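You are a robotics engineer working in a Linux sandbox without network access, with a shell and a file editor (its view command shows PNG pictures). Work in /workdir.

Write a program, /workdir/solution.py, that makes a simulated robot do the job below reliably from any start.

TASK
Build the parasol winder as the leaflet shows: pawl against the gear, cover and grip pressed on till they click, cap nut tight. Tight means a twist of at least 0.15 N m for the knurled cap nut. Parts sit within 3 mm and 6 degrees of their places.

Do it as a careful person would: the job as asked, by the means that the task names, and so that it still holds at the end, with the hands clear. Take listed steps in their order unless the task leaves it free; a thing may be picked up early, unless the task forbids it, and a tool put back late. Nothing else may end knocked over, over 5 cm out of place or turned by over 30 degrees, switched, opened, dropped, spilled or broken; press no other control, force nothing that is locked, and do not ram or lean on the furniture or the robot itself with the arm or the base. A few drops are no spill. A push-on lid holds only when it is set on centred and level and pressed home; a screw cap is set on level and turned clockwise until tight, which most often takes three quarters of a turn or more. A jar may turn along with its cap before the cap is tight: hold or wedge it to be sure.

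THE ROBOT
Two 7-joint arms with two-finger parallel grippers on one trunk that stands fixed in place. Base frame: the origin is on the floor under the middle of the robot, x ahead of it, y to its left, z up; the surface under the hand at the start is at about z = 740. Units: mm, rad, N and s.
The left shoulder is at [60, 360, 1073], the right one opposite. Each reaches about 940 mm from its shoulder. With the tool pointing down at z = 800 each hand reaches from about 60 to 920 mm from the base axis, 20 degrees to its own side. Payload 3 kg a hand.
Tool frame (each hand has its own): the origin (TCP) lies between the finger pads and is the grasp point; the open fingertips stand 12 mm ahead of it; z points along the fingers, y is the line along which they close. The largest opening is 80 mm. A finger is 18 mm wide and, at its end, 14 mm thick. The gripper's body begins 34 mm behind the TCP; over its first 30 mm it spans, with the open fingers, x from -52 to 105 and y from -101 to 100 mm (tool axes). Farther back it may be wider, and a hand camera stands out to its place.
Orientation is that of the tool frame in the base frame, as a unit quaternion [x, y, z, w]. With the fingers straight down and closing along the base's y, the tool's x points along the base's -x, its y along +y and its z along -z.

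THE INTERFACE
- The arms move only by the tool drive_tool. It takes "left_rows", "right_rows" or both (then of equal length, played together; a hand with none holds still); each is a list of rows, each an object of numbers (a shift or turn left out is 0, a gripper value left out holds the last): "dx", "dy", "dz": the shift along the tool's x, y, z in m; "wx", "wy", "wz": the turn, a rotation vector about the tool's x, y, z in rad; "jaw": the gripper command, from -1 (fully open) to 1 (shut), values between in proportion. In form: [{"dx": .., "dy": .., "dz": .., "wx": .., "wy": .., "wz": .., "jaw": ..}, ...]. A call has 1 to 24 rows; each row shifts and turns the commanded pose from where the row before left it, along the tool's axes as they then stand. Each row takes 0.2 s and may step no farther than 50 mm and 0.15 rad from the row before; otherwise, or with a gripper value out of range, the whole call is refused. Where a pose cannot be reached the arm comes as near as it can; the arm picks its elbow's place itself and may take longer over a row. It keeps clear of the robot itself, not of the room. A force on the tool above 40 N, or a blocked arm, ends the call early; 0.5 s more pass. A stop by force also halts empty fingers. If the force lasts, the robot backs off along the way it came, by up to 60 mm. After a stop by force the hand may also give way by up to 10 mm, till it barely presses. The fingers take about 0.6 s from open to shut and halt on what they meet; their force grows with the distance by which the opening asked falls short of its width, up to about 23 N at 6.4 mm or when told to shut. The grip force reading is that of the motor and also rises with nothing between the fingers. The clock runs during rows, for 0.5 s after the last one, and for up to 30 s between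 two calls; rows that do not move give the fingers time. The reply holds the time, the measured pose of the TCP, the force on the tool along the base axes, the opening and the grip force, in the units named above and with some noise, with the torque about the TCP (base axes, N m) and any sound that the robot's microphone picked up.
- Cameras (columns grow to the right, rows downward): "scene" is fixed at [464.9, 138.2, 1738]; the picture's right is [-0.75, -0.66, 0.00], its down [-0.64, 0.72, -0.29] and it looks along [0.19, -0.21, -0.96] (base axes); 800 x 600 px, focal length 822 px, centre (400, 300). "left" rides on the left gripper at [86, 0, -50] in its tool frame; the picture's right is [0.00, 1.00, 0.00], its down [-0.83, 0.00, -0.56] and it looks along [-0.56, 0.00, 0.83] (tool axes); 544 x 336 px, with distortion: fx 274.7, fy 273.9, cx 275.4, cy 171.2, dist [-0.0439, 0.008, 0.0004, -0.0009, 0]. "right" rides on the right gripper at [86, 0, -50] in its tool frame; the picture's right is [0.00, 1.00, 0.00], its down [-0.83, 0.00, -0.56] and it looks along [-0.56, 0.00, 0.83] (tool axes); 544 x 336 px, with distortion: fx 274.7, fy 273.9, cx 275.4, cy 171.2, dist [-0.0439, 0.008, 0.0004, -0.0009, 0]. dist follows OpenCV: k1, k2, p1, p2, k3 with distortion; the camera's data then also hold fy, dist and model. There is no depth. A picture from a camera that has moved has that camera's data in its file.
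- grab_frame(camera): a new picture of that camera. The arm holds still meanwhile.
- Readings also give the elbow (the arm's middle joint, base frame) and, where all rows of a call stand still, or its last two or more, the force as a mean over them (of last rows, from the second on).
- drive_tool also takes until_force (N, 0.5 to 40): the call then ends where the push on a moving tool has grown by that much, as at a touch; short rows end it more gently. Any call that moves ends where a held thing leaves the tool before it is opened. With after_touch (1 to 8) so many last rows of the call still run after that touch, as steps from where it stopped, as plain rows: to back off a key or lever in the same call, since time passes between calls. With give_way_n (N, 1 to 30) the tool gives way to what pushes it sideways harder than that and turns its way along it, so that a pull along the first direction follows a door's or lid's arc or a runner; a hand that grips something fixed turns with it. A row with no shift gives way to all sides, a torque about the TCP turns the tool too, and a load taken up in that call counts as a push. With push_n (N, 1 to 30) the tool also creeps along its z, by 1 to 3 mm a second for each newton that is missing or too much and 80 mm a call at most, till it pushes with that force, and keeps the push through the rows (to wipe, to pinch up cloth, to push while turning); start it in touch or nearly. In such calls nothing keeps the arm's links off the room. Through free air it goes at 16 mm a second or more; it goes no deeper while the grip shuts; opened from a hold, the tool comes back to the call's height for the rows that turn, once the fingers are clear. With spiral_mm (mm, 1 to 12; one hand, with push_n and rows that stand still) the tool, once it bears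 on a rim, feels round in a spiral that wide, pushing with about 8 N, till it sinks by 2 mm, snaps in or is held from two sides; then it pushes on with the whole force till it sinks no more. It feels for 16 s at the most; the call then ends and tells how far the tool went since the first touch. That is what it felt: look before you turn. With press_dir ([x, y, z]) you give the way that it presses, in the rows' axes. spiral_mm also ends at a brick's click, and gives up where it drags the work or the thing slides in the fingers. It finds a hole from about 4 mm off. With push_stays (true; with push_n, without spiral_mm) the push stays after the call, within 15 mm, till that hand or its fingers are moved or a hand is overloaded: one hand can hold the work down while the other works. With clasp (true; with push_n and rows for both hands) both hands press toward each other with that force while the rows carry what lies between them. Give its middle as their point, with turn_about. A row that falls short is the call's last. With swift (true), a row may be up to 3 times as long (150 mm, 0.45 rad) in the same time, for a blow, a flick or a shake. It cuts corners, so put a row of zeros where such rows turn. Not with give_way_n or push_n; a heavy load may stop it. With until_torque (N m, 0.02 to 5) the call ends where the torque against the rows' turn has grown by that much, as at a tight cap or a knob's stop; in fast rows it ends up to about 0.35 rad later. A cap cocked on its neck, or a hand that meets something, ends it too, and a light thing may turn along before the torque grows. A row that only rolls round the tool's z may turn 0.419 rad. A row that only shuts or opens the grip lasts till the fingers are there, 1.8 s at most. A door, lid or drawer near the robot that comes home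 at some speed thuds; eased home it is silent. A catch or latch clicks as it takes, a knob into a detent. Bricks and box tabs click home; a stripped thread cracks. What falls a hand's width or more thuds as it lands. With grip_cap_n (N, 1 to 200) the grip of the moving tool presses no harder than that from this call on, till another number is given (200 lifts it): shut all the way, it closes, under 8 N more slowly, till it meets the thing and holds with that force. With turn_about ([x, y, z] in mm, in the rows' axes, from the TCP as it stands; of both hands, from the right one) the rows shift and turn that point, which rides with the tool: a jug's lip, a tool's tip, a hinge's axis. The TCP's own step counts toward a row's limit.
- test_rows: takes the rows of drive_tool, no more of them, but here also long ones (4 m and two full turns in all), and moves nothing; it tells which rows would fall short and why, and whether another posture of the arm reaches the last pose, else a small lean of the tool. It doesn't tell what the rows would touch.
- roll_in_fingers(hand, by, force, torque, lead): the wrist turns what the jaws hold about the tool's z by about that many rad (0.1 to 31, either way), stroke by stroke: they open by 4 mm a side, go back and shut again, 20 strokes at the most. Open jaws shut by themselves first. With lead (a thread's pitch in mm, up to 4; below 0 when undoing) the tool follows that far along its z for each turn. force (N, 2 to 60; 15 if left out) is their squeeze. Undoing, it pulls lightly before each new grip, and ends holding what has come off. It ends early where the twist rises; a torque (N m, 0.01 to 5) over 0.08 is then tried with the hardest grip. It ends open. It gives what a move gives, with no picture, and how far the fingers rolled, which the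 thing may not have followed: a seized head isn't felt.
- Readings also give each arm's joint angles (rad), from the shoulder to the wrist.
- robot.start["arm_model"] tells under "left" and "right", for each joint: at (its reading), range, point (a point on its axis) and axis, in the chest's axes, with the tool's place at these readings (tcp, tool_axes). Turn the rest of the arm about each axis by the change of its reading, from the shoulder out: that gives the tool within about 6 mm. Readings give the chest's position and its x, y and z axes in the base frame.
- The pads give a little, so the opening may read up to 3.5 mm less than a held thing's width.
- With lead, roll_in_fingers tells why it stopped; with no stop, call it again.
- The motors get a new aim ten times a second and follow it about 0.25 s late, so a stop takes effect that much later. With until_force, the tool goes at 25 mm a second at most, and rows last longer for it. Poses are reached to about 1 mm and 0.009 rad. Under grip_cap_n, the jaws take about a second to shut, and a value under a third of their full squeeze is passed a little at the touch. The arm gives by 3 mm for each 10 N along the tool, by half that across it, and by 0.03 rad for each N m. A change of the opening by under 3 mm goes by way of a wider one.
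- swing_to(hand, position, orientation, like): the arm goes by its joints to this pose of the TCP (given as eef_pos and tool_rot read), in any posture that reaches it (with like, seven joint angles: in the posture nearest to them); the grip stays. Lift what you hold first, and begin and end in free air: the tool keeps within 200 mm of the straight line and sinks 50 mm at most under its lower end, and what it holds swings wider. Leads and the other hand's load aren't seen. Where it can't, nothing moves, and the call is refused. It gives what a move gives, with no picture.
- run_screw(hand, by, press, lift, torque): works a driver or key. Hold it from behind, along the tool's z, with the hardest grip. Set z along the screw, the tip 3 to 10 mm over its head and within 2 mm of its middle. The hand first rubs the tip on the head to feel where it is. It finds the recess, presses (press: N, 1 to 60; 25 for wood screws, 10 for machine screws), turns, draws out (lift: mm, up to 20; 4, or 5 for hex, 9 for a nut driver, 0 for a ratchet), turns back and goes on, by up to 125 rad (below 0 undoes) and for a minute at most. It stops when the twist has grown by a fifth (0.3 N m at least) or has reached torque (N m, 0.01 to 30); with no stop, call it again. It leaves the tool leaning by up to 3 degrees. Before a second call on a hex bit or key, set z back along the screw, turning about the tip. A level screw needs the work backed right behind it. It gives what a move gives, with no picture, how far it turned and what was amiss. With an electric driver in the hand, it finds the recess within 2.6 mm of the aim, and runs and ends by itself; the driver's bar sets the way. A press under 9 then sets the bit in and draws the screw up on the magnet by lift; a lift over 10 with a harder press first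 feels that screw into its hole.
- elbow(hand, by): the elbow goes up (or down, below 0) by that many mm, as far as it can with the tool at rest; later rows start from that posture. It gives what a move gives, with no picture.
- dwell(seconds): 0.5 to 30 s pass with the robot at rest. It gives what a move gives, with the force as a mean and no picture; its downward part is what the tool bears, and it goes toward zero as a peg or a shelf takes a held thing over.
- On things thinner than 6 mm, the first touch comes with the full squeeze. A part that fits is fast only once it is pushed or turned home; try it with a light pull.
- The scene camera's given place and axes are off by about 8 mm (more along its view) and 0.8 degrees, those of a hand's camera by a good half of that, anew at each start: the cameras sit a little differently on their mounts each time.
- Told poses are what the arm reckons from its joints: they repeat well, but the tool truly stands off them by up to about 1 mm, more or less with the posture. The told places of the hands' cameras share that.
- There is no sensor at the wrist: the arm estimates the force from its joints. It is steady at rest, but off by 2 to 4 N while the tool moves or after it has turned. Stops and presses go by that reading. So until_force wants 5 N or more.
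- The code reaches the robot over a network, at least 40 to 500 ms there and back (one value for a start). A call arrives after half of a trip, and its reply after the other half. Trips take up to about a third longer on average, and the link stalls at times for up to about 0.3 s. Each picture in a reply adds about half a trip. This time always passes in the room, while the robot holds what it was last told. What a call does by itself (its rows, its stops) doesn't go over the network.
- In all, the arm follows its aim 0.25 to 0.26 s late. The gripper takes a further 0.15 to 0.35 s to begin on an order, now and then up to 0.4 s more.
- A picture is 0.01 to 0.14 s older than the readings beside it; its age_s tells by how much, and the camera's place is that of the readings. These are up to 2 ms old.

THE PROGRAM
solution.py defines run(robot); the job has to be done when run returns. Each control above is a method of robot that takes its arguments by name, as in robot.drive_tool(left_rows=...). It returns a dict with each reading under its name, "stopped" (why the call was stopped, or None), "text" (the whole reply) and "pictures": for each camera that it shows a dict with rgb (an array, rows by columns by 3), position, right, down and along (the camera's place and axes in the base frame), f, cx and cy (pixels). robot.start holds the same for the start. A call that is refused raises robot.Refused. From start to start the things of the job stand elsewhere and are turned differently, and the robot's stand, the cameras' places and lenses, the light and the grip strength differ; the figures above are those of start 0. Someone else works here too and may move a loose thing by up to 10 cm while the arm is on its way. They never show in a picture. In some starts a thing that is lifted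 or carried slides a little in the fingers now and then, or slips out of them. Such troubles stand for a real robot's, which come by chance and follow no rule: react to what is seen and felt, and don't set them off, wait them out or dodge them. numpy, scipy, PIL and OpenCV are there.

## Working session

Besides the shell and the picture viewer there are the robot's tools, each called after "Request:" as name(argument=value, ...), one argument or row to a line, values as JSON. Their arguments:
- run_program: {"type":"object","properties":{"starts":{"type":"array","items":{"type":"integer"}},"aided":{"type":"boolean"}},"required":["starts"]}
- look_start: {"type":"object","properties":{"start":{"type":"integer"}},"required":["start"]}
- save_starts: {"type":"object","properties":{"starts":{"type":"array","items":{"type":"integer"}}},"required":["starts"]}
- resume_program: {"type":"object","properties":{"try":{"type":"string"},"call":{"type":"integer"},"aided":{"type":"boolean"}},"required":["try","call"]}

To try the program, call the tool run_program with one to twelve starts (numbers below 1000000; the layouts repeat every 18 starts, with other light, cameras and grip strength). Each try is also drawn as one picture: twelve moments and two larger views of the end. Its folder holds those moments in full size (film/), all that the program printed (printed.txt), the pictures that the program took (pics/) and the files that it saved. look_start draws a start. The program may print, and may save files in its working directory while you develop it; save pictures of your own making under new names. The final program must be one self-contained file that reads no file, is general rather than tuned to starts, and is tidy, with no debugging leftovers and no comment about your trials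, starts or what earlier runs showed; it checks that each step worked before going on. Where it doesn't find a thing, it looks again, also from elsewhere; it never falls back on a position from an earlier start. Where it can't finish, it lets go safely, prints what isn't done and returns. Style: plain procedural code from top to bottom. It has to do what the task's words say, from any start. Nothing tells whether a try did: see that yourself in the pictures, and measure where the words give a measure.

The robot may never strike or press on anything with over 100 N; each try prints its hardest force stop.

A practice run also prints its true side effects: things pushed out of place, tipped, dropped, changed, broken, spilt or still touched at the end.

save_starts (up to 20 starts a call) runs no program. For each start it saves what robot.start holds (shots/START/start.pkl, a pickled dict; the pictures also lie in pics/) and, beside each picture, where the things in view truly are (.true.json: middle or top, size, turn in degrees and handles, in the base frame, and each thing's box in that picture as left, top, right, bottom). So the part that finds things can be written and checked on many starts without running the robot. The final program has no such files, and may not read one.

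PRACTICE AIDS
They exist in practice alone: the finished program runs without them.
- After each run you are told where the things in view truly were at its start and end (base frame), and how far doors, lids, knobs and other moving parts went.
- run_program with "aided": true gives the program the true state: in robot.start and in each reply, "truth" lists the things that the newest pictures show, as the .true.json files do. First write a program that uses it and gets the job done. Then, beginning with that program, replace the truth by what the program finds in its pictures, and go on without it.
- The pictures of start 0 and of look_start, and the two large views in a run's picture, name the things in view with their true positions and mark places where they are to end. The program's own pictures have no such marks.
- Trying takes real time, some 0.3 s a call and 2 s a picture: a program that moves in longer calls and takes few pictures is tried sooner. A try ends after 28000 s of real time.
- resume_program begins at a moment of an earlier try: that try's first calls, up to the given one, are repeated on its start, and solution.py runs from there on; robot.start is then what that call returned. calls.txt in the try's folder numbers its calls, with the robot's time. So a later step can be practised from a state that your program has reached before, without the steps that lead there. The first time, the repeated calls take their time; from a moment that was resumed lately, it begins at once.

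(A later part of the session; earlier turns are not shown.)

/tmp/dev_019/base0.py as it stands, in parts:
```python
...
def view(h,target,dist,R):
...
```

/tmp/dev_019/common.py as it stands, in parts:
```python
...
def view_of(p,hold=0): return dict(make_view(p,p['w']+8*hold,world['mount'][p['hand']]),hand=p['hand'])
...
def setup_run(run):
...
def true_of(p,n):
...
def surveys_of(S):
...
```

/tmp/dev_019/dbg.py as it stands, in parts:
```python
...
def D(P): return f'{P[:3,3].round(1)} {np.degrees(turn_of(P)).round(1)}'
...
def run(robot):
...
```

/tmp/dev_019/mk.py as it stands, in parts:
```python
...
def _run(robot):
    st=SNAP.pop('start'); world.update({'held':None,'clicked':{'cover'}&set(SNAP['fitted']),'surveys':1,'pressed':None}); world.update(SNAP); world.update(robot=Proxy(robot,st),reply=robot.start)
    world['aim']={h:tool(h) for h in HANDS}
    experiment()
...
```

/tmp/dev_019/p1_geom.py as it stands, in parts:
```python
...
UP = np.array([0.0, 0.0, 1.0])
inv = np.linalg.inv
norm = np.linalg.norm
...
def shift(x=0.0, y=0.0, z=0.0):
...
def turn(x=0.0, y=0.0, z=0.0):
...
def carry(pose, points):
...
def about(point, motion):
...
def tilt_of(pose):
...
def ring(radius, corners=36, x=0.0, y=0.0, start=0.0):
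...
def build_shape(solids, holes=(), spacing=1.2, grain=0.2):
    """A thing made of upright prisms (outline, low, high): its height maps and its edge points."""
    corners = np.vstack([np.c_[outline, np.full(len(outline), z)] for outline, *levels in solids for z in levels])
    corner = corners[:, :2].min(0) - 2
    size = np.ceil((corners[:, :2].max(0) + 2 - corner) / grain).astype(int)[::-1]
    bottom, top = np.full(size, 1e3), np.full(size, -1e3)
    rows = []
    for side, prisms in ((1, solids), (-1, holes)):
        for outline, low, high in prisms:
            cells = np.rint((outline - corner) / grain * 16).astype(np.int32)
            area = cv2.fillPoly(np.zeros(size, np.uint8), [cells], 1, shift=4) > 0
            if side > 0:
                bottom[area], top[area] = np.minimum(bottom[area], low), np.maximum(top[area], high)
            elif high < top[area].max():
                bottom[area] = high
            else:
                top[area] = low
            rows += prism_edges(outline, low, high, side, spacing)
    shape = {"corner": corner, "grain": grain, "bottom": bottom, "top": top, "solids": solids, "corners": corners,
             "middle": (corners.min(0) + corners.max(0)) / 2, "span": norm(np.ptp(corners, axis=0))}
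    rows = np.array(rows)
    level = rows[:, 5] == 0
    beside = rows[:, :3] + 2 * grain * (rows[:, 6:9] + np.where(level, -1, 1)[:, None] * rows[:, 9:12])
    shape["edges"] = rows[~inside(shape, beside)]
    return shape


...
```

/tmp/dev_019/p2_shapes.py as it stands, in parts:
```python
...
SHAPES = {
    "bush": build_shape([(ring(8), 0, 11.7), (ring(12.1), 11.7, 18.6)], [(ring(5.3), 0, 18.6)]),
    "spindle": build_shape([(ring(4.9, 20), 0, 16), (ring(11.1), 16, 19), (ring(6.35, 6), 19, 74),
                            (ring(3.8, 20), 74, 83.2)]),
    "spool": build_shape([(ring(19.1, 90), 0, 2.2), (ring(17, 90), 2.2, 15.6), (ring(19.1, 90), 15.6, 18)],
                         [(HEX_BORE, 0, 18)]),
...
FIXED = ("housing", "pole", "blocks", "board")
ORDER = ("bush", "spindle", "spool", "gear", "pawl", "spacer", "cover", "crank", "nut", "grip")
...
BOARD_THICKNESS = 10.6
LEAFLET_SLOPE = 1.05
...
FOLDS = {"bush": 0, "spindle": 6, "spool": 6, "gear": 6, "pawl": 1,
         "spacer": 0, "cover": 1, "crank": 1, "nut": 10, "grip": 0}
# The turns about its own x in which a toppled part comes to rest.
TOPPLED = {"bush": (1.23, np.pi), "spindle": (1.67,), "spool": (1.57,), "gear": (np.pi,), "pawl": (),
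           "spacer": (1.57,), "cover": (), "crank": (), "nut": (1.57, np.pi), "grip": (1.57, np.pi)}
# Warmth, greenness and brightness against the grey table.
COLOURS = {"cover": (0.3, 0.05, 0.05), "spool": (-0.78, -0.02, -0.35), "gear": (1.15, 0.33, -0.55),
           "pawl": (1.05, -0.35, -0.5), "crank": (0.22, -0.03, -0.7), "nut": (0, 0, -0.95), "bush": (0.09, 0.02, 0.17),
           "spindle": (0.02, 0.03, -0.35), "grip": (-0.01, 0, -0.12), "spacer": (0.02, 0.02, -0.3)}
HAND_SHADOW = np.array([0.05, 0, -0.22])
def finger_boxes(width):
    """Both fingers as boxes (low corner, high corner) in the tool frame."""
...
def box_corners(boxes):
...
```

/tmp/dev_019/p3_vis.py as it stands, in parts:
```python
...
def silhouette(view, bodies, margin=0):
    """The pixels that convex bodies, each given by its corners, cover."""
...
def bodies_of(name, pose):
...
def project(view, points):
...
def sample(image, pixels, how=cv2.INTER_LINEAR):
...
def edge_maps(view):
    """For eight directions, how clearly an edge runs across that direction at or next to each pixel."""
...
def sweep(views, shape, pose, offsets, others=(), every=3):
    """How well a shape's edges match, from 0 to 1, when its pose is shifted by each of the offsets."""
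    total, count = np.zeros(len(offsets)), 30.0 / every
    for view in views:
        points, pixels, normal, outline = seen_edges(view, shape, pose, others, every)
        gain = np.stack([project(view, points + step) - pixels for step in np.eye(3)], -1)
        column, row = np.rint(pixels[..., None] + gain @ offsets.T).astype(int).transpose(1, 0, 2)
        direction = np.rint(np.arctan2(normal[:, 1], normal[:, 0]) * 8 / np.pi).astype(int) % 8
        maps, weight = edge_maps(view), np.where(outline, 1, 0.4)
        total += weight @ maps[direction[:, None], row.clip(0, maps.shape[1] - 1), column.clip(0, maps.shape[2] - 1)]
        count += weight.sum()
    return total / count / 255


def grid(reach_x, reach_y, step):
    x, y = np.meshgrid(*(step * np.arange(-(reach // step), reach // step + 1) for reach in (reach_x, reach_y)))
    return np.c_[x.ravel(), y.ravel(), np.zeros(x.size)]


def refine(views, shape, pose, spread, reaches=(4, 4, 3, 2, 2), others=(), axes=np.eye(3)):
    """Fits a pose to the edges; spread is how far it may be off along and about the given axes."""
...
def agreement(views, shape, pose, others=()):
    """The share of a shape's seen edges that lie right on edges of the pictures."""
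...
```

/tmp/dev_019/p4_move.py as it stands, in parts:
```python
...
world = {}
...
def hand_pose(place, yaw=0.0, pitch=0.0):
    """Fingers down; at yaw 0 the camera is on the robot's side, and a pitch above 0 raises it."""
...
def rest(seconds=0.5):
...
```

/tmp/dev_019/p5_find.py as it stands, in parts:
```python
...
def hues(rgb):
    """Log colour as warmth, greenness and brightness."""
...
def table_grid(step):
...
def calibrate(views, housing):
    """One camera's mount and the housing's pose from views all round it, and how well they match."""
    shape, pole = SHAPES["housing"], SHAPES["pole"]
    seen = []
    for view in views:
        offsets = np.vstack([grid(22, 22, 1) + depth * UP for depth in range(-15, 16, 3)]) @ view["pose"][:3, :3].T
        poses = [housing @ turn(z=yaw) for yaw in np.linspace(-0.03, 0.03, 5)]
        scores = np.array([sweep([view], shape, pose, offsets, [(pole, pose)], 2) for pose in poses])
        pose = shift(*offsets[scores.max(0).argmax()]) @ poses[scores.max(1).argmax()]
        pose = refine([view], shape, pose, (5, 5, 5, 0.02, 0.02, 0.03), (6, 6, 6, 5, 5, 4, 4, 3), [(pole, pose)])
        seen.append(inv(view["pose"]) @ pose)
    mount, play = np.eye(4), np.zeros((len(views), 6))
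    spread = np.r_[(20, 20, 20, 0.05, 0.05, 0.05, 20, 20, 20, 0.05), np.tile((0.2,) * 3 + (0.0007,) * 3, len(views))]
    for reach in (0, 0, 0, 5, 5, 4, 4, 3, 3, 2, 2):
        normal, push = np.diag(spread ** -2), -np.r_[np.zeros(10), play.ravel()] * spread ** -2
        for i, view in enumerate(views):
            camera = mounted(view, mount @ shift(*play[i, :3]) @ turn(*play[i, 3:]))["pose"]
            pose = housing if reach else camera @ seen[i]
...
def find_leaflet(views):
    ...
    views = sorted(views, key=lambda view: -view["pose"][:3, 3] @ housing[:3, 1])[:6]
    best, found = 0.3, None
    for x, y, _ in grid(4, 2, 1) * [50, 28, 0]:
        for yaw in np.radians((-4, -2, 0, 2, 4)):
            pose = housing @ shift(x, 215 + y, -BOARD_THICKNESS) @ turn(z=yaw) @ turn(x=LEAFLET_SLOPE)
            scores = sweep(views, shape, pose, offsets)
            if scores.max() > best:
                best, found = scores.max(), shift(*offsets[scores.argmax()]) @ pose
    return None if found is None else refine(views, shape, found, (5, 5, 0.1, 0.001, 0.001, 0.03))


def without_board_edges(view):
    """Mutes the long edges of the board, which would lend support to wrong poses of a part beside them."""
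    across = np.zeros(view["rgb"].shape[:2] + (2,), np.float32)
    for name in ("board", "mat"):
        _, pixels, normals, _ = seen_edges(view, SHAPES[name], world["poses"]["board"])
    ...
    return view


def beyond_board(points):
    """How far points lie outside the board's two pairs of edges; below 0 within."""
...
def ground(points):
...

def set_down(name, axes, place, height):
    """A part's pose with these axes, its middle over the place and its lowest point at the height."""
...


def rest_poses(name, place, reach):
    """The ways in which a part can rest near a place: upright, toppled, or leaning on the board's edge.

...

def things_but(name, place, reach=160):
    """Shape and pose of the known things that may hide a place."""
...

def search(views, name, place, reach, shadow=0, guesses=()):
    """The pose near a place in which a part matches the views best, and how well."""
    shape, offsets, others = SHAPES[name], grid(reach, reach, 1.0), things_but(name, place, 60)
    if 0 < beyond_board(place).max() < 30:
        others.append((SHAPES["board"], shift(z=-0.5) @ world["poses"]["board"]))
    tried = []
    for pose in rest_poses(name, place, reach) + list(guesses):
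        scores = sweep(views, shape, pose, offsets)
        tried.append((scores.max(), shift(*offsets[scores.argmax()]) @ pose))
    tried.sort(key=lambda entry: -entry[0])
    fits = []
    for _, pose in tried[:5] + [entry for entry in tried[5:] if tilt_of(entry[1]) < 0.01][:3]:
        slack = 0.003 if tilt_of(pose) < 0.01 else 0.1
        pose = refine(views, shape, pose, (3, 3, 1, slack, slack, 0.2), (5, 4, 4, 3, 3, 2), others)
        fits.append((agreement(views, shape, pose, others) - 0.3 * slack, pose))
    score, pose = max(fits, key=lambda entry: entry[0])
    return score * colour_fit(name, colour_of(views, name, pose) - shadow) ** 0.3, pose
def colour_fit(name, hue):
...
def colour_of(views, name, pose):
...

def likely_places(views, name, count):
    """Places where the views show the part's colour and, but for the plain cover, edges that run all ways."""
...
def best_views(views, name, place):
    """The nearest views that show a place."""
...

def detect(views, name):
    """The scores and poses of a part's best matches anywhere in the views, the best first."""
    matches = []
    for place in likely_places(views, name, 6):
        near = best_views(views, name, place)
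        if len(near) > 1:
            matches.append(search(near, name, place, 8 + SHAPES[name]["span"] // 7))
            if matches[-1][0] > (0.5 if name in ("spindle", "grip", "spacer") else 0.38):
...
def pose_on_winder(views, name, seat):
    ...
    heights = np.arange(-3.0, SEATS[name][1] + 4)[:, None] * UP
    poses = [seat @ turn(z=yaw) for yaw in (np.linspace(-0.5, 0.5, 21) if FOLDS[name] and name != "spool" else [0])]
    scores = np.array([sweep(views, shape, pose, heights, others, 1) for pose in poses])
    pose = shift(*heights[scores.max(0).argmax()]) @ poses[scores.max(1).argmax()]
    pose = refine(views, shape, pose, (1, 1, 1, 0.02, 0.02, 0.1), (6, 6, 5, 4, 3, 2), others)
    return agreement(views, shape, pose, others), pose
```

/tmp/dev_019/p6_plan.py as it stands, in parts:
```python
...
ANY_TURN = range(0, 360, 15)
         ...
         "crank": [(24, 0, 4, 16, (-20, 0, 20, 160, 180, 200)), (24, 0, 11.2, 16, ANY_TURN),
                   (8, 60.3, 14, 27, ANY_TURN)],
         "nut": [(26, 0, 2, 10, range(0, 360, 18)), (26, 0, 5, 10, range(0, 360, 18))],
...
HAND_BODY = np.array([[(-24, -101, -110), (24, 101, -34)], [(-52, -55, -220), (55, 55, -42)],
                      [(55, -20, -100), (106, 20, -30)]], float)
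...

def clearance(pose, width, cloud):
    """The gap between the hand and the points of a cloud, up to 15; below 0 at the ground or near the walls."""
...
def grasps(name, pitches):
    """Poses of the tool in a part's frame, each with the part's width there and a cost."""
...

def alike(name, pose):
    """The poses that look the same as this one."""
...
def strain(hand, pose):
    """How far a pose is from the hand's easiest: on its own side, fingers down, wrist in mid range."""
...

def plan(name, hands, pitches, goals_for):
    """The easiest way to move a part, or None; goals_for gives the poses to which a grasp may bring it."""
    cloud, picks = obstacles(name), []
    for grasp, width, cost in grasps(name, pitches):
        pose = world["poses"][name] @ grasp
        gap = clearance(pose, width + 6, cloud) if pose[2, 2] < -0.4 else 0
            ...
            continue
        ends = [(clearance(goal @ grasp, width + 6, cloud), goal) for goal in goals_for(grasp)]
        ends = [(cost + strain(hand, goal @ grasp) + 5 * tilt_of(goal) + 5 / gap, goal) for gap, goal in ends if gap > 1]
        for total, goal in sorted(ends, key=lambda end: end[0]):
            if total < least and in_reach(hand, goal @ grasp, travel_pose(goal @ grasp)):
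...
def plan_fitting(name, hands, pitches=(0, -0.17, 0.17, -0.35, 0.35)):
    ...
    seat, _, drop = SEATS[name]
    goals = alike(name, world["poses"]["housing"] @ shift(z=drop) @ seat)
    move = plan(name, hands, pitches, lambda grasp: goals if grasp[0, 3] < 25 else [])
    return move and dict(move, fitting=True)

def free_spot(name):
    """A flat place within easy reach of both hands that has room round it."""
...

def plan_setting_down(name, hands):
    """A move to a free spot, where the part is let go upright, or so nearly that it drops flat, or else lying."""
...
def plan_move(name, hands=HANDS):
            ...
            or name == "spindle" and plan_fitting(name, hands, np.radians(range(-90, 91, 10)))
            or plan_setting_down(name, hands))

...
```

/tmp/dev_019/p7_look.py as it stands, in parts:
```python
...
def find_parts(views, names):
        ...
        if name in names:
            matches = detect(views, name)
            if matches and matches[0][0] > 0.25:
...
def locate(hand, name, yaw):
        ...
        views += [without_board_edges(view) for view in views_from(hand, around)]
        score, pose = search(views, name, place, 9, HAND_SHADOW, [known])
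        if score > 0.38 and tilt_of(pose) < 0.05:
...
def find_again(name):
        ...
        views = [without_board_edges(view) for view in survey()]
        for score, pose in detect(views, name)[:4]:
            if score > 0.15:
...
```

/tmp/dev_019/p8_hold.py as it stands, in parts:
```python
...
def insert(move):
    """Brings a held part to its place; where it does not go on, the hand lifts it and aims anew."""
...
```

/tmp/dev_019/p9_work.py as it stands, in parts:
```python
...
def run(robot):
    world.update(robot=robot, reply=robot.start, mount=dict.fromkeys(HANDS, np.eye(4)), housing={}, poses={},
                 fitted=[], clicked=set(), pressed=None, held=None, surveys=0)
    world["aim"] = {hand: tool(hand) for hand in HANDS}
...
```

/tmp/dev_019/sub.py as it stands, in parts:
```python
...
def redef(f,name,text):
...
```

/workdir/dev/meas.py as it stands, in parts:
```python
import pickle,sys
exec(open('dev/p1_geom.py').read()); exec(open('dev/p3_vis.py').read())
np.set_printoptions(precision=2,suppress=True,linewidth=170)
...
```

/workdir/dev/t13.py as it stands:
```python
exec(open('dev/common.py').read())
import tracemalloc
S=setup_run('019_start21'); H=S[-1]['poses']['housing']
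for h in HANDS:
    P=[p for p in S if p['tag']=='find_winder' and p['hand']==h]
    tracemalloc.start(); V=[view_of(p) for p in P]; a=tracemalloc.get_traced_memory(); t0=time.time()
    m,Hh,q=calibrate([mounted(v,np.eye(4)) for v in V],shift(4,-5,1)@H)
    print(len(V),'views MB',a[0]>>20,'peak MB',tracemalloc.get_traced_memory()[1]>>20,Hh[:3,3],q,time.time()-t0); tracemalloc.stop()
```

```bash
cd /workdir; export OMP_NUM_THREADS=1 OPENBLAS_NUM_THREADS=1; cat > /tmp/e.py <<'E'
import sys; sys.path.insert(0,'dev'); from sub import *
redef('p1_geom.py','inside','''
def cells_of(shape, points):
    cell = np.rint((points[..., :2] - shape["corner"]) / shape["grain"]).astype(int)
    return cell[..., 1].clip(0, shape["top"].shape[0] - 1), cell[..., 0].clip(0, shape["top"].shape[1] - 1)


def inside(shape, points):
    cells = cells_of(shape, points)
    return (points[..., 2] > shape["bottom"][cells]) & (points[..., 2] < shape["top"][cells])
''')
sub('p2_shapes.py','''# The turns about its own x in which a toppled part comes to rest.
TOPPLED = {"bush": (1.23, np.pi), "spindle": (1.67,), "spool": (1.57,), "gear": (np.pi,), "pawl": (),
           "spacer": (1.57,), "cover": (), "crank": (), "nut": (1.57, np.pi), "grip": (1.57, np.pi)}
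''','''# The turns in which a toppled part comes to rest.
LYING, FLIPPED = turn(x=np.pi / 2), turn(x=np.pi)
TOPPLED = {"bush": [turn(x=1.23), FLIPPED], "spindle": [turn(x=1.67)], "spool": [LYING],
           "gear": [LYING @ turn(z=0.26), FLIPPED], "pawl": [LYING @ turn(z=-0.26)], "spacer": [LYING],
           "cover": [LYING @ turn(z=side * np.pi / 2) for side in range(4)] + [FLIPPED],
           "crank": [turn(y=0.05) @ LYING, turn(y=0.05) @ LYING.T, turn(y=-0.15) @ FLIPPED],
           "nut": [LYING, FLIPPED], "grip": [LYING, FLIPPED]}
''')
sub('p3_vis.py','''def grid(reach_x''','''def best_shift(views, shape, tries, others=(), every=3):
    """For poses, each with its offsets: the score and the pose at the best offset, sorted from the best."""
    found = []
    for pose, offsets in tries:
        scores = sweep(views, shape, pose, offsets, others, every)
        found.append((scores.max(), shift(*offsets[scores.argmax()]) @ pose))
    return sorted(found, key=lambda entry: -entry[0])


def grid(reach_x''')
sub('p5_find.py','''        offsets = np.vstack([grid(22, 22, 1) + depth * UP for depth in range(-15, 16, 3)]) @ view["pose"][:3, :3].T
        poses = [housing @ turn(z=yaw) for yaw in np.linspace(-0.03, 0.03, 5)]
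        scores = np.array([sweep([view], shape, pose, offsets, [(pole, pose)], 2) for pose in poses])
        pose = shift(*offsets[scores.max(0).argmax()]) @ poses[scores.max(1).argmax()]
''','''        tries = [(housing @ turn(z=yaw), (grid(22, 22, 1) + depth * UP) @ view["pose"][:3, :3].T)
                 for yaw in np.linspace(-0.03, 0.03, 5) for depth in range(-15, 16, 3)]
        _, pose = best_shift([view], shape, tries, [(pole, housing)], 2)[0]
''','''    best, found = 0.3, None
    for x, y, _ in grid(4, 2, 1) * [50, 28, 0]:
        for yaw in np.radians((-4, -2, 0, 2, 4)):
            pose = housing @ shift(x, 215 + y, -BOARD_THICKNESS) @ turn(z=yaw) @ turn(x=LEAFLET_SLOPE)
            scores = sweep(views, shape, pose, offsets)
            if scores.max() > best:
                best, found = scores.max(), shift(*offsets[scores.argmax()]) @ pose
    return None if found is None else refine(views, shape, found, (5, 5, 0.1, 0.001, 0.001, 0.03))
''','''    tries = [(housing @ shift(x, 215 + y, -BOARD_THICKNESS) @ turn(z=yaw) @ turn(x=LEAFLET_SLOPE), offsets)
             for x, y, _ in grid(4, 2, 1) * [50, 28, 0] for yaw in np.radians((-4, -2, 0, 2, 4))]
    score, pose = best_shift(views, shape, tries)[0]
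    return refine(views, shape, pose, (5, 5, 0.1, 0.001, 0.001, 0.03)) if score > 0.3 else None
''','''    poses = [seat @ turn(z=yaw) for yaw in (np.linspace(-0.5, 0.5, 21) if FOLDS[name] and name != "spool" else [0])]
    scores = np.array([sweep(views, shape, pose, heights, others, 1) for pose in poses])
    pose = shift(*heights[scores.max(0).argmax()]) @ poses[scores.max(1).argmax()]
''','''    yaws = np.linspace(-0.5, 0.5, 21) if FOLDS[name] and name != "spool" else [0]
    _, pose = best_shift(views, shape, [(seat @ turn(z=yaw), heights) for yaw in yaws], others, 1)[0]
''')
E
python3 /tmp/e.py; python3 dev/t13.py; python3 - <<'E'
exec(open('dev/common.py').read())
for n in ORDER: print(n,len(SHAPES[n]['edges']),SHAPES[n]['middle'],SHAPES[n]['edges'][:,:3].mean(0),round(SHAPES[n]['span']),len(np.unique((SHAPES[n]['edges'][:,:3]/4).round(),axis=0)))
E
for d in runs/01[5-9]*; do dev/show $(basename $d) | grep -a "inhand.*crank" | sed -E 's/yaw.*</</' ; done | head -40
```

```text
5 views MB 32 peak MB 69 [610.82  21.01 751.71] 0.42534120022609534 4.417605876922607
5 views MB 32 peak MB 69 [611.13  19.52 752.34] 0.34909224899327496 4.000930547714233
bush 864 [0.  0.  9.3] [-0.    0.   10.01] 39 140
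spindle 1052 [ 0.   0.  41.6] [-0.    0.   35.67] 89 204
spool 792 [0. 0. 9.] [ 0.   -0.    8.95] 57 116
gear 480 [0. 0. 4.] [-0.  0.  4.] 58 120
pawl 374 [7.75 0.   4.35] [ 2.05 -0.11  4.35] 34 68
spacer 612 [0.  0.  6.8] [ 0.  -0.   6.8] 36 96
cover 492 [18.   0.  21.3] [15.37  0.   24.15] 131 252
crank 1355 [28.65  0.   13.6 ] [29.88 -0.02  9.76] 89 242
nut 692 [ 0.  -0.   6.9] [-0.    0.    7.58] 40 112
grip 1228 [ 0.   0.  18.6] [-0.    0.   18.32] 47 240
inhand [-0.3 -0.4 0.1] [-0.1 -0.3 -0.4] ag 0.47 [ 9.7 -0.1 142.3] <crank 10,0 z142 y0 t0>
inhand [ 0.9 -1. -0.4] [-0. -0.2 -1.2] ag 0.5 [ 10.6 0.2 142.4] <crank 10,0 z142 y0 t0>
inhand [ 0.6 -0.1 -1. ] [0.1 0.3 0.7] ag 0.51 [ 11.2 0.3 144.5] <crank 11,0 z143 y359 t0>
inhand [-0.5 -0.7 -0.8] [ 0.1 0. -1. ] ag 0.4 [ 8.5 -1.9 145.4] <crank 8,-2 z144 y358 t0>
inhand [ 1.3 -0.1 -0.7] [-0.3 0.1 0.3] ag 0.56 [ 10.5 -2.1 145.4] <crank 10,-2 z144 y357 t1>
inhand [ 1.2 -0.5 -0.3] [ 0. -0.2 0.8] ag 0.47 [ 11. 1.8 144.9] <crank 11,2 z144 y1 t0>
inhand [-0.3 0.1 -0.3] [ 0. -0.4 -0.8] ag 0.43 [ 11.6 -1.5 144.4] <crank 11,-1 z144 y0 t0>
inhand [-2.3 -1. 0.9] [ 0. -0.2 -1.4] ag 0.34 [ 9.1 1.5 142.6] <crank 11,2 z143 y1 t1>
inhand [-0.6 -0.2 0.1] [ 0. 0.5 -1.2] ag 0.42 [ 10.5 0.1 144.6] <crank 9,0 z145 y359 t0>
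inhand [-1.1 -0.2 -0.4] [ 0. 0.1 -0.3] ag 0.48 [ 10.2 0.2 145.5] <crank 10,0 z145 y3 t0>
inhand [ 1.6 -0.1 -0.7] [-0.1 -0.3 0.3] ag 0.52 [ 12. 0.4 145.7] <crank 12,1 z145 y0 t0>
```

```bash
cd /workdir; export OMP_NUM_THREADS=1 OPENBLAS_NUM_THREADS=1; cat > /tmp/e.py <<'E'
import sys; sys.path.insert(0,'dev'); from sub import *
sub('p1_geom.py','''    shape["edges"] = rows[~inside(shape, beside)]
    return shape
''','''    shape["edges"] = rows = rows[~inside(shape, beside)]
    shape["skin"] = rows[np.unique(rows[:, :3] // 4, axis=0, return_index=True)[1], :3]
    return shape
''','its height maps and its edge points."""','its height maps, its edge points, and a few of them as its skin."""')
sub('p1_geom.py','"""A thing made of upright prisms (outline, low, high): its height maps, its edge points, and a few of them as its skin."""','"""A thing made of upright prisms (outline, low, high): its height maps, edge points and sparser skin points."""')
sub('p5_find.py','''def set_down(''','''def support(name, points):
    """The height, at each point, of whatever a part may lie on there."""
    heights = ground(points)
    for other, pose in world["poses"].items():
        if other != name and tilt_of(pose) < 0.1:
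            shape = SHAPES[other]
            heights = np.maximum(heights, pose[2, 3] + shape["top"][cells_of(shape, carry(inv(pose), points))])
    return heights


def set_down(''')
redef('p5_find.py','rest_poses','''
def rest_turns(name, step):
    """The turns in which a part can rest, upright or toppled, and whether it then leans on a step up to that high."""
    shape, board = SHAPES[name], world["poses"]["board"]
    for rest in [np.eye(4)] + TOPPLED[name]:
        size = np.ptp(carry(rest, shape["corners"])[:, :2], axis=0)
        folds = (FOLDS[name] or 360) if abs(rest[2, 2]) > 0.999 else 1
        for yaw in np.arange(0, 2 * np.pi / folds, 7 / size.max()):
            yield turn(z=yaw) @ rest, False
            for lean in np.arange(0, np.arcsin(min(0.75, 2 * step / size.min())), 7 / size.max())[1:]:
                for axis in (*board[:3, :2].T, *-board[:3, :2].T):
                    yield turn(*(lean * axis)) @ turn(z=yaw) @ rest, True


def rest_poses(name, place, reach):
    """Poses of a part over a place, each with the offsets at which it rests steadily on what is there.

    In a wide search, a long part may also lie with only one of its ends near the place.
    """
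    shape, size = SHAPES[name], int(reach + SHAPES[name]["span"])
    heights = ndimage.minimum_filter(support(name, place + grid(size, size, 1)).reshape(2 * size + 1, -1), 5)
    offsets, stride = grid(reach, reach, 3), (1, 2 * size + 1, 0)
    for axes, leaning in rest_turns(name, np.ptp(heights)):
        lies_long = name in ("spindle", "grip") and reach > 10 and abs(axes[2, 2]) < 0.5
        for end in (-0.9, 0, 0.9) if lies_long else (0,):
            pose = set_down(name, axes, place + end * shape["middle"][2] * axes[:3, 2], 0)
            points = carry(pose, shape["skin"])
            under = heights.take(np.add.outer(offsets @ stride, np.rint(points - place + size) @ stride).astype(int))
            lifts = (under - points[:, 2]).max(1, keepdims=True)
            touching = under - points[:, 2] > lifts - 3.2
            sides = (points[:, :2] - points[:, :2].mean(0)) @ ring(1, 8).T > -3
            steady = (touching.astype(float) @ sides).all(1)
            if leaning:
                steady &= under.max(1, where=touching, initial=0) > under.min(1, where=touching, initial=1e4) + 4
            if steady.any():
                unsure = leaning or lifts[steady].max() > world["poses"]["board"][2, 3] + 1
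                fine = np.vstack([grid(1, 1, 1) - sink * UP for sink in ((0, 1.5, 3) if unsure else (0,))])
                yield pose, ((offsets + lifts * UP)[steady, None] + fine).reshape(-1, 3)
''')
redef('p5_find.py','search','''
def search(views, name, place, reach, shadow=0, guesses=()):
    """The pose near a place in which a part matches the views best, and how well."""
    shape, others = SHAPES[name], things_but(name, place, 60)
    if 0 < beyond_board(place).max() < 30:
        others.append((SHAPES["board"], shift(z=-0.5) @ world["poses"]["board"]))
    tried = best_shift(views, shape, rest_poses(name, place, reach))
    tried[5:] = [entry for entry in tried[5:] if tilt_of(entry[1]) < 0.01][:3]
    fits = [(0.0, shift(*place))]
    for _, pose in tried + best_shift(views, shape, [(guess, grid(reach, reach, 1)) for guess in guesses]):
        slack = 0.003 if tilt_of(pose) < 0.01 else 0.1
        pose = refine(views, shape, pose, (3, 3, 1, slack, slack, 0.2), (5, 4, 4, 3, 3, 2), others)
        fits.append((agreement(views, shape, pose, others) - 0.3 * slack, pose))
    score, pose = max(fits, key=lambda entry: entry[0])
    return score * colour_fit(name, colour_of(views, name, pose) - shadow) ** 0.3, pose
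''')
E
python3 /tmp/e.py; cat > dev/t14.py <<'E'
"""regression of the first survey and of every close-up, on saved runs"""
exec(open('dev/common.py').read())
def err(n,P,t):
    c=carry(P,SHAPES[n]['middle']); return norm(c-t['centre']),np.degrees(tilt_of(P))-t['tilt']
for r in sys.argv[2:]:
    S=setup_run(r); o=[]; t0=time.time()
    if 's' in sys.argv[1]:
        sv=surveys_of(S)[0]; first=[p for p in S if p['tag'].endswith('locate')][0]
        world['poses']={k:v for k,v in first['poses'].items() if k not in ORDER}; world['clutter']={}; V=[without_board_edges(view_of(p)) for p in sv]
        for n in COLOURS:
            t1=time.time(); t=[true_of(p,n) for p in sv if true_of(p,n)][-1]; D=detect(V,n); s,P=D[0]; e=err(n,P,t)
            if s>.25: world['poses'][n]=P
            o.append(f'{n[:4]} {s:.2f}'+(f' ERR{e[0]:.0f}/{e[1]:.0f}' if e[0]>5 or abs(e[1])>6 else '')+(f' ({time.time()-t1:.0f}s)' if time.time()-t1>15 else ''))
    if 'l' in sys.argv[1]:
        i=0; o.append('|')
        while i<len(S)-1:
            if S[i]['tag'].endswith('locate') and S[i+1]['tag'].endswith('locate'):
                g=S[i:i+2]; world['poses']=dict(g[0]['poses']); V=[without_board_edges(view_of(p)) for p in g]; i+=2
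                n=min([n for n in ORDER if n in world['poses']],key=lambda n:sum(norm(project(v,carry(world['poses'][n],[SHAPES[n]['middle']]))[0]-v['centre']) for v in V))
                known=world['poses'][n]; c=carry(known,SHAPES[n]['middle']); t=true_of(g[1],n); t1=time.time()
                s,P=search(V,n,c,9,HAND_SHADOW)
                if not t or norm(c-t['centre'])>12: o.append(f'no-{n[:4]} {s:.2f}'); continue
                e=err(n,P,t); o.append(f'{n[:4]} {s:.2f}'+(f' t{t["tilt"]}' if t['tilt']>2 else '')+(f' ERR{e[0]:.0f}/{e[1]:.0f}' if e[0]>2.5 or abs(e[1])>3 else '')+(f' ({time.time()-t1:.0f}s)' if time.time()-t1>15 else ''))
            else: i+=1
    print(r,*o,round(time.time()-t0),flush=True)
E
(python3 dev/t14.py sl 019_start21 > /tmp/o1 2>&1 &  python3 dev/t14.py sl 019_start18 > /tmp/o2 2>&1; wait); cat /tmp/o1 /tmp/o2
```

```text
Still running in the background as job /tmp/bash_jobs.1000/cb4b121fbdad (pid 5601).
```

```bash
cd /workdir; cat /tmp/o1 /tmp/o2; kill -- -$(cat /tmp/bash_jobs.1000/cb4b121fbdad/pid); export OMP_NUM_THREADS=1 OPENBLAS_NUM_THREADS=1; cat > /tmp/a.py <<'E'
exec(open('dev/common.py').read())
S=setup_run('019_start21'); first=[p for p in S if p['tag'].endswith('locate')][0]; world['poses']=dict(first['poses'])
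for n in ORDER:
    c=carry(world['poses'][n],SHAPES[n]['middle']); t0=time.time(); k=list(rest_poses(n,c,9)); print(n,len(list(rest_turns(n,50))),len(k),sum(len(o) for _,o in k),round(time.time()-t0,1),flush=True)
E
timeout 400 python3 /tmp/a.py
```

```text
bush 216 138 33831 0.1
spindle 3152 83 34839 0.8
spool 697 503 133875 0.2Traceback (most recent call last):
  File "/tmp/a.py", line 4, in <module>
    c=carry(world['poses'][n],SHAPES[n]['middle']); t0=time.time(); k=list(rest_poses(n,c,9)); print(n,len(list(rest_turns(n,50))),len(k),sum(len(o) for _,o in k),round(time.time()-t0,1),flush=True)
            ~~~~~~~~~~~~~~^^^
KeyError: 'gear'
```

```bash
cd /workdir; export OMP_NUM_THREADS=1 OPENBLAS_NUM_THREADS=1; cat > /tmp/a.py <<'E'
exec(open('dev/common.py').read())
import cProfile,pstats
S=setup_run('019_start21'); first=[p for p in S if p['tag'].endswith('locate')][0]; world['poses']=dict(first['poses'])
V=[without_board_edges(view_of(p)) for p in surveys_of(S)[0]]
for n in ORDER:
    if n not in world['poses']: continue
    c=carry(world['poses'][n],SHAPES[n]['middle']); t0=time.time(); k=list(rest_poses(n,c,8+SHAPES[n]['span']//7)); t1=time.time()
    v=best_views(V,n,c); [edge_maps(x) for x in v]; t2=time.time(); kk=k[::len(k)//20+1]; best_shift(v,SHAPES[n],kk)
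    print(n,len(list(rest_turns(n,50))),len(k),sum(len(o) for _,o in k),round(t1-t0,1),'sweeps',round((time.time()-t2)/len(kk)*len(k),1),flush=True)
n='crank'; c=carry(world['poses'][n],SHAPES[n]['middle']); v=best_views(V,n,c); k=list(rest_poses(n,c,20))[::3][:200]
cProfile.run('best_shift(v,SHAPES[n],k)','/tmp/prof'); pstats.Stats('/tmp/prof').sort_stats('tottime').print_stats(8)
E
timeout 500 python3 /tmp/a.py 2>&1 | grep -v '^$' | cut -c1-150
```

```text
bush 216 138 46575 0.1 sweeps 1.0
spindle 3152 1365 1542771 4.8 sweeps 30.6
spool 697 503 225720 0.3 sweeps 3.3
pawl 702 54 39366 0.2 sweeps 0.4
spacer 198 24 14580 0.1 sweeps 0.2
cover 23588 1718 2657007 21.3 sweeps 84.2
crank 10841 1257 1051380 5.9 sweeps 43.1
nut 390 30 21870 0.1 sweeps 0.2
grip 596 207 124497 0.4 sweeps 0.8
Wed Dec 23 06:55:25 2026    /tmp/prof
         296605 function calls in 2.841 seconds
   Ordered by: internal time
   List reduced from 105 to 8 due to restriction <8>
   ncalls  tottime  percall  cumtime  percall filename:lineno(function)
      200    1.254    0.006    2.825    0.014 /workdir/dev/p3_vis.py:128(sweep)
     4000    0.226    0.000    0.405    0.000 /workdir/dev/p3_vis.py:45(project)
      800    0.150    0.000    1.000    0.001 /workdir/dev/p3_vis.py:71(seen_edges)
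      800    0.128    0.000    0.242    0.000 /workdir/dev/p1_geom.py:82(inside)
     7200    0.124    0.000    0.124    0.000 {method 'astype' of 'numpy.ndarray' objects}
      800    0.110    0.000    0.459    0.001 /workdir/dev/p3_vis.py:64(hidden)
     6600    0.078    0.000    0.078    0.000 {method 'reduce' of 'numpy.ufunc' objects}
```

```bash
cd /workdir; export OMP_NUM_THREADS=1 OPENBLAS_NUM_THREADS=1; cat > /tmp/e.py <<'E'
import sys; sys.path.insert(0,'dev'); from sub import *
sub('p3_vis.py','''        gain = np.stack([project(view, points + step) - pixels for step in np.eye(3)], -1)
        column, row = np.rint(pixels[..., None] + gain @ offsets.T).astype(int).transpose(1, 0, 2)
        direction = np.rint(np.arctan2(normal[:, 1], normal[:, 0]) * 8 / np.pi).astype(int) % 8
        maps, weight = edge_maps(view), np.where(outline, 1, 0.4)
        total += weight @ maps[direction[:, None], row.clip(0, maps.shape[1] - 1), column.clip(0, maps.shape[2] - 1)]
''','''        gain = project(view, points[:, None] + np.eye(3)) - pixels[:, None]
        maps, weight = edge_maps(view), np.where(outline, 1, 0.4).astype(np.float32)
        pixels[:, 1] += np.rint(np.arctan2(normal[:, 1], normal[:, 0]) * 8 / np.pi) % 8 * maps.shape[1]
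        moved = shifts @ np.concatenate([gain, pixels[:, None]], 1, dtype=np.float32)
        total += weight @ sample(maps.reshape(-1, maps.shape[2]), moved, cv2.INTER_NEAREST)
''','''    total, count = np.zeros(len(offsets)), 30.0 / every
''','''    total, count = np.zeros(len(offsets)), 30.0 / every
    shifts = np.c_[offsets, np.ones(len(offsets))].astype(np.float32)
''')
sub('p5_find.py','''def rest_turns(name, step):
    """The turns in which a part can rest, upright or toppled, and whether it then leans on a step up to that high."""
''','''def rest_turns(name, step, toppled):
    """The turns in which a part can rest, and whether it then leans on a step of up to that height."""
''','[np.eye(4)] + TOPPLED[name]:','[np.eye(4)] + TOPPLED[name] * toppled:',
'def rest_poses(name, place, reach):','def rest_poses(name, place, reach, toppled):','rest_turns(name, np.ptp(heights))','rest_turns(name, np.ptp(heights), toppled)',
'def search(views, name, place, reach, shadow=0','def search(views, name, place, reach, toppled, shadow=0','rest_poses(name, place, reach))','rest_poses(name, place, reach, toppled))',
'def detect(views, name):','def detect(views, name, toppled):','["span"] // 7))','["span"] // 7, toppled))',
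'''    offsets, stride = grid(reach, reach, 3), (1, 2 * size + 1, 0)
''','''    offsets, stride = grid(reach, reach, 3), (1, 2 * size + 1, 0)
''',
'''            points = carry(pose, shape["skin"])
            under = heights.take(np.add.outer(offsets @ stride, np.rint(points - place + size) @ stride).astype(int))
''','''            points = carry(pose, shape["skin"]).astype(np.float32)
            under = heights.take(np.add.outer(*(np.rint(steps).astype(int) @ stride for steps in (offsets, points - corner))))
''','''    heights = ndimage.minimum_filter(support(name, place + grid(size, size, 1)).reshape(2 * size + 1, -1), 5)
    offsets, stride = grid(reach, reach, 3), (1, 2 * size + 1, 0)
''','''    heights = support(name, place + grid(size, size, 1)).reshape(2 * size + 1, -1)
    heights = ndimage.minimum_filter(heights, 5, output=np.float32)
    offsets, corner, stride = grid(reach, reach, 3), place - size, (1, len(heights), 0)
''')
sub('p7_look.py','matches = detect(views, name)','matches = detect(views, name, False)','search(views, name, place, 9, HAND','search(views, name, place, 9, True, HAND','detect(views, name)[:4]','detect(views, name, True)[:4]')
sub('t14.py','detect(V,n)','detect(V,n,False)','c,9,HAND','c,9,True,HAND')
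E
python3 /tmp/e.py; sed -i 's/\/\/7))/\/\/7,True))/; s/rest_turns(n,50)/rest_turns(n,50,True)/; s/rest_poses(n,c,20)/rest_poses(n,c,20,True)/' /tmp/a.py; cat >> /tmp/a.py <<'E'
n='cover'; c=carry(world['poses'][n],SHAPES[n]['middle'])
cProfile.run('k=list(rest_poses(n,c,9,True))','/tmp/prof'); pstats.Stats('/tmp/prof').sort_stats('tottime').print_stats(6); print(len(k))
E
timeout 500 python3 /tmp/a.py 2>&1 | grep -v '^$' | cut -c1-150
```

```text
bush 216 138 46575 0.1 sweeps 1.3
spindle 3152 1365 1542771 4.2 sweeps 23.9
spool 697 503 225720 0.4 sweeps 3.4
pawl 702 54 39366 0.2 sweeps 0.3
spacer 198 24 14580 0.1 sweeps 0.1
cover 23588 1718 2657007 24.0 sweeps 93.5
crank 10841 1257 1051380 6.9 sweeps 33.8
nut 390 30 21870 0.1 sweeps 0.2
grip 596 207 124497 0.6 sweeps 1.0
Wed Dec 23 06:56:37 2026    /tmp/prof
         227005 function calls in 1.588 seconds
   Ordered by: internal time
   List reduced from 110 to 8 due to restriction <8>
   ncalls  tottime  percall  cumtime  percall filename:lineno(function)
      200    0.293    0.001    1.576    0.008 /workdir/dev/p3_vis.py:128(sweep)
     2400    0.180    0.000    0.310    0.000 /workdir/dev/p3_vis.py:45(project)
     1600    0.179    0.000    0.179    0.000 {remap}
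      800    0.143    0.000    0.969    0.001 /workdir/dev/p3_vis.py:71(seen_edges)
      800    0.115    0.000    0.231    0.000 /workdir/dev/p1_geom.py:82(inside)
      800    0.112    0.000    0.446    0.001 /workdir/dev/p3_vis.py:64(hidden)
     6600    0.077    0.000    0.077    0.000 {method 'reduce' of 'numpy.ufunc' objects}
      800    0.070    0.000    0.116    0.000 /workdir/dev/p1_geom.py:77(cells_of)
Wed Dec 23 06:56:47 2026    /tmp/prof
         2240035 function calls in 9.458 seconds
   Ordered by: internal time
   List reduced from 118 to 6 due to restriction <6>
   ncalls  tottime  percall  cumtime  percall filename:lineno(function)
      503    2.017    0.004    9.457    0.019 /workdir/dev/p5_find.py:139(rest_poses)
   165637    1.916    0.000    1.916    0.000 {method 'reduce' of 'numpy.ufunc' objects}
    46676    0.533    0.000    0.533    0.000 {Rodrigues}
    70782    0.480    0.000    0.502    0.000 /workdir/dev/p1_geom.py:37(carry)
    23588    0.401    0.000    0.401    0.000 {method 'take' of 'numpy.ndarray' objects}
502
```

```bash
cd /workdir; export OMP_NUM_THREADS=1 OPENBLAS_NUM_THREADS=1; cat > /tmp/e.py <<'E'
import sys; sys.path.insert(0,'dev'); from sub import *
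redef('p5_find.py','likely_places','''
def merit_map(views, name, cells, masked):
    """How much each cell shows the part's colour and, but for the plain cover, edges that run all ways."""
    bodies = [body for other in masked for body in bodies_of(other, world["poses"][other])]
    merit, seen = np.zeros(cells.shape[:2]), np.full(cells.shape[:2], 0.5)
    for view in views:
        unknown = view["free"] * (1 - silhouette(view, bodies, 3))
        fit = cv2.blur(unknown * colour_fit(name, hues(view["rgb"]) - world["grey"][view["hand"]]), (13, 13))
        if name != "cover":
            edges = np.array([cv2.blur(edge * unknown, (17, 17)) for edge in edge_maps(view)], np.float32) / 255
            fit *= (edges[:4] * edges[4:]).mean(0)
        pixels = project(view, cells)
        merit += sample(fit * unknown, pixels)
        seen += sample(unknown, pixels, cv2.INTER_NEAREST)
    merit = ndimage.gaussian_filter(merit / seen, np.ptp(SHAPES[name]["corners"][:, 0]) / 9)
    return merit * (beyond_board(cells) < (170, 220)).all(-1)


def likely_places(views, name):
    """Places that look like a part: on the board and the table, and on the winder where they did not at first."""
    low, high, known = table_grid(3), table_grid(3), set(world["poses"]) - {name, "board"}
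    above = min(SHAPES[name]["middle"][2] * 1.3, 25)
    low[..., 2], high[..., 2] = ground(low) + above, support(name, high) + above
    on_ground = merit_map(views, name, low, known)
    on_top = merit_map(views, name, high, known - {*FIXED, "cover"})
    first_heights, at_first = world["first_sight"].setdefault(name, (high[..., 2], ndimage.maximum_filter(on_top, 3)))
    on_top -= at_first * (abs(high[..., 2] - first_heights) < 5)
    on_top *= ndimage.maximum_filter(high[..., 2] > low[..., 2] + 5, 11)
    places, least = [], 0.1 * max(on_ground.max(), on_top.max())
    for cells, merit, count in ((low, on_ground, 6), (high, on_top, 4)):
        peaks = (merit == ndimage.maximum_filter(merit, 7)) & (merit > least)
        places += sorted(np.c_[-merit[peaks], cells[peaks]].tolist())[:count]
    return [np.array(place[1:]) for place in sorted(places)]
''')
sub('p5_find.py','likely_places(views, name, 6)','likely_places(views, name)',
'''"""Mutes the long edges of the board, which would lend support to wrong poses of a part beside them."""''','''"""Mutes the long edges of board and housing, which would lend support to wrong poses of a part beside them."""''',
'for name in ("board", "mat"):','for name in ("board", "mat", "housing"):')
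sub('p9_work.py','held=None, surveys=0)','held=None, surveys=0, first_sight={})')
sub('t14.py',"world['clutter']","world['first_sight']")
sub('mk.py',"'pressed':None}","'pressed':None,'first_sight':{}}")

redef('p6_plan.py','clearance','''
def hand_boxes(width):
    return np.vstack([finger_boxes(width), HAND_BODY])


def clearance(pose, width, cloud):
    """The gap between the hand and the points of a cloud, up to 15; below 0 at the ground or near the walls."""
    boxes = hand_boxes(width)
    corners = carry(pose, box_corners(boxes))
    x, y, _ = carry(inv(world["poses"]["board"]), corners).T
    if (corners[..., 2] - ground(corners)).min() < 0.3 or abs(x).max() > 555 or y.max() > 365:
        return -1.0
    points = carry(inv(pose), cloud[cloud[:, 2] > corners[..., 2].min() - 0.3])
    points = points[norm(points[:, :2], axis=1) < 125, None]
    return norm(np.maximum(np.maximum(boxes[:, 0] - points, points - boxes[:, 1]), 0), axis=2).min(initial=15)
''')
sub('p6_plan.py','''def alike(''','''def rough_grasps(name):
    """As grasps, but from any side, for a part that lies awkwardly; it squares itself between the pads."""
    pose, corners = world["poses"][name], SHAPES[name]["corners"]
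    for step, spot in enumerate(carry(pose, np.linspace(corners.min(0), corners.max(0), 5)[1:-1])):
        for yaw in np.radians(ANY_TURN):
            for pitch in (0, -0.3, 0.3, 0.6):
                grasp = inv(pose) @ hand_pose(spot, yaw, pitch)
                points = carry(inv(grasp), SHAPES[name]["edges"][:, :3])
                x, y, z = points[abs(points[:, 0]) < 10].T
                width, slant = np.ptp(y), np.ptp(y) - np.ptp(y[abs(x) < abs(x).min() + 3])
                for share in (0.55, 0.75) if width < 70 else ():
                    yield (grasp @ shift(0, y.min() + width / 2, z.min() + share * min(np.ptp(z), 24) - 12), width,
                           2 * abs(pitch) + abs(step - 1) + slant / 3 + 1 - share)


def alike(''',
'''def plan(name, hands, pitches, goals_for):
    """The easiest way to move a part, or None; goals_for gives the poses to which a grasp may bring it."""''',
'''def plan(name, hands, holds, goals_for):
    """The easiest way to move a part, or None; goals_for gives the poses to which a hold may bring it, with costs."""''',
'in grasps(name, pitches):\n        pose','in holds:\n        pose',
'''        ends = [(clearance(goal @ grasp, width + 6, cloud), goal) for goal in goals_for(grasp)]
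        ends = [(cost + strain(hand, goal @ grasp) + 5 * tilt_of(goal) + 5 / gap, goal) for gap, goal in ends if gap > 1]
''','''        ends = [(cost + extra + strain(hand, goal @ grasp), goal) for goal, extra in goals_for(grasp, width)]
        ends = [(total, goal, clearance(goal @ grasp, width + 6, cloud)) for total, goal in ends if total + 0.3 < least]
        ends = [(total + 5 / gap, goal) for total, goal, gap in ends if gap > 1]
''',
'''    goals = alike(name, world["poses"]["housing"] @ shift(z=drop) @ seat)
    move = plan(name, hands, pitches, lambda grasp: goals if grasp[0, 3] < 25 else [])
''','''    goals = [(goal, 0) for goal in alike(name, world["poses"]["housing"] @ shift(z=drop) @ seat)]
    move = plan(name, hands, grasps(name, pitches), lambda grasp, _: goals if grasp[0, 3] < 25 else [])
''','''                   (8, 60.3, 14, 27, ANY_TURN)],''','''                   (8, 60.3, 14, 27, ANY_TURN), (8, 60.3, 18.5, 22.5, (90, 270))],''')
redef('p6_plan.py','plan_setting_down','''
def ways_to_rest(name, spot, grasp, width):
    """Poses in which a held part may be let go at a spot, with their costs; upright is best, but for the spindle.

    Where the hand cannot set the part down flat, the part leans a little, or is let go just above the ground.
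    """
    floor = ground(spot) + 1
    for rest in [np.eye(4)] * (name != "spindle") + TOPPLED[name]:
        rest = min(alike(name, rest), key=lambda axes: (axes @ grasp)[2, 2])
        heading = turn(z=np.arctan2((rest @ grasp)[1, 2], (rest @ grasp)[0, 2]))
        x, _, z = carry(inv(heading) @ rest, SHAPES[name]["skin"] - SHAPES[name]["skin"].mean(0)).T
        tipping = max(0, np.arctan2(x[z < z.min() + 1.5].max(), -z.min()))
        for lean in tipping * np.array([0, 0.25, 0.5, 0.75]):
            goal = set_down(name, turn(y=lean) @ inv(heading) @ rest, spot, floor)
            fall = max(0, floor - carry(goal @ grasp, box_corners(hand_boxes(width + 6)))[..., 2].min())
            if fall < 40 * min(tipping, 1) ** 2 + 2 and (goal @ grasp)[2, 2] < -0.35:
                for yaw in np.radians(ANY_TURN[::2]):
                    yield about(spot, turn(z=yaw)) @ shift(z=fall) @ goal, 10 * tilt_of(rest) + 5 * lean + fall / 5


def plan_setting_down(name, hands, holds):
    spot = free_spot(name)
    move = plan(name, hands, holds, lambda grasp, width: ways_to_rest(name, spot, grasp, width))
    return move and dict(move, fitting=False)
''')
sub('p6_plan.py','or plan_setting_down(name, hands))','or plan_setting_down(name, hands, grasps(name, np.radians(range(-170, 181, 10)))))')
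E
python3 /tmp/e.py; grep -n "plan(" dev/p9_work.py; cat dev/why.py
```

```text
65:    move = plan(name, HANDS, (0,), lambda grasp: [goal])
def why(pose,width,but):
    boxes = np.vstack([finger_boxes(width), HAND_BODY]); o=[]
    for k in world['poses']:
        if k==but: continue
        c=carry(world['poses'][k],SHAPES[k]['edges'][:,:3]) if k!='leaflet' else carry(world["poses"]["leaflet"], grid(216, 152, 8) + (0, 148, 8))
        p=carry(inv(pose),c)[:,None]; d=norm(np.maximum(np.maximum(boxes[:, 0] - p, p - boxes[:, 1]), 0), axis=2).min(0)
        if d.min()<4: o.append(f'{k}:{np.flatnonzero(d<4)}{d.min():.1f}')
    corners = carry(pose, box_corners(boxes)); g=(corners[..., 2] - ground(corners)).min(1)
    if g.min()<.3: o.append(f'ground:{g.argmin()} {g.min():.1f}')
    return ' '.join(o)
```

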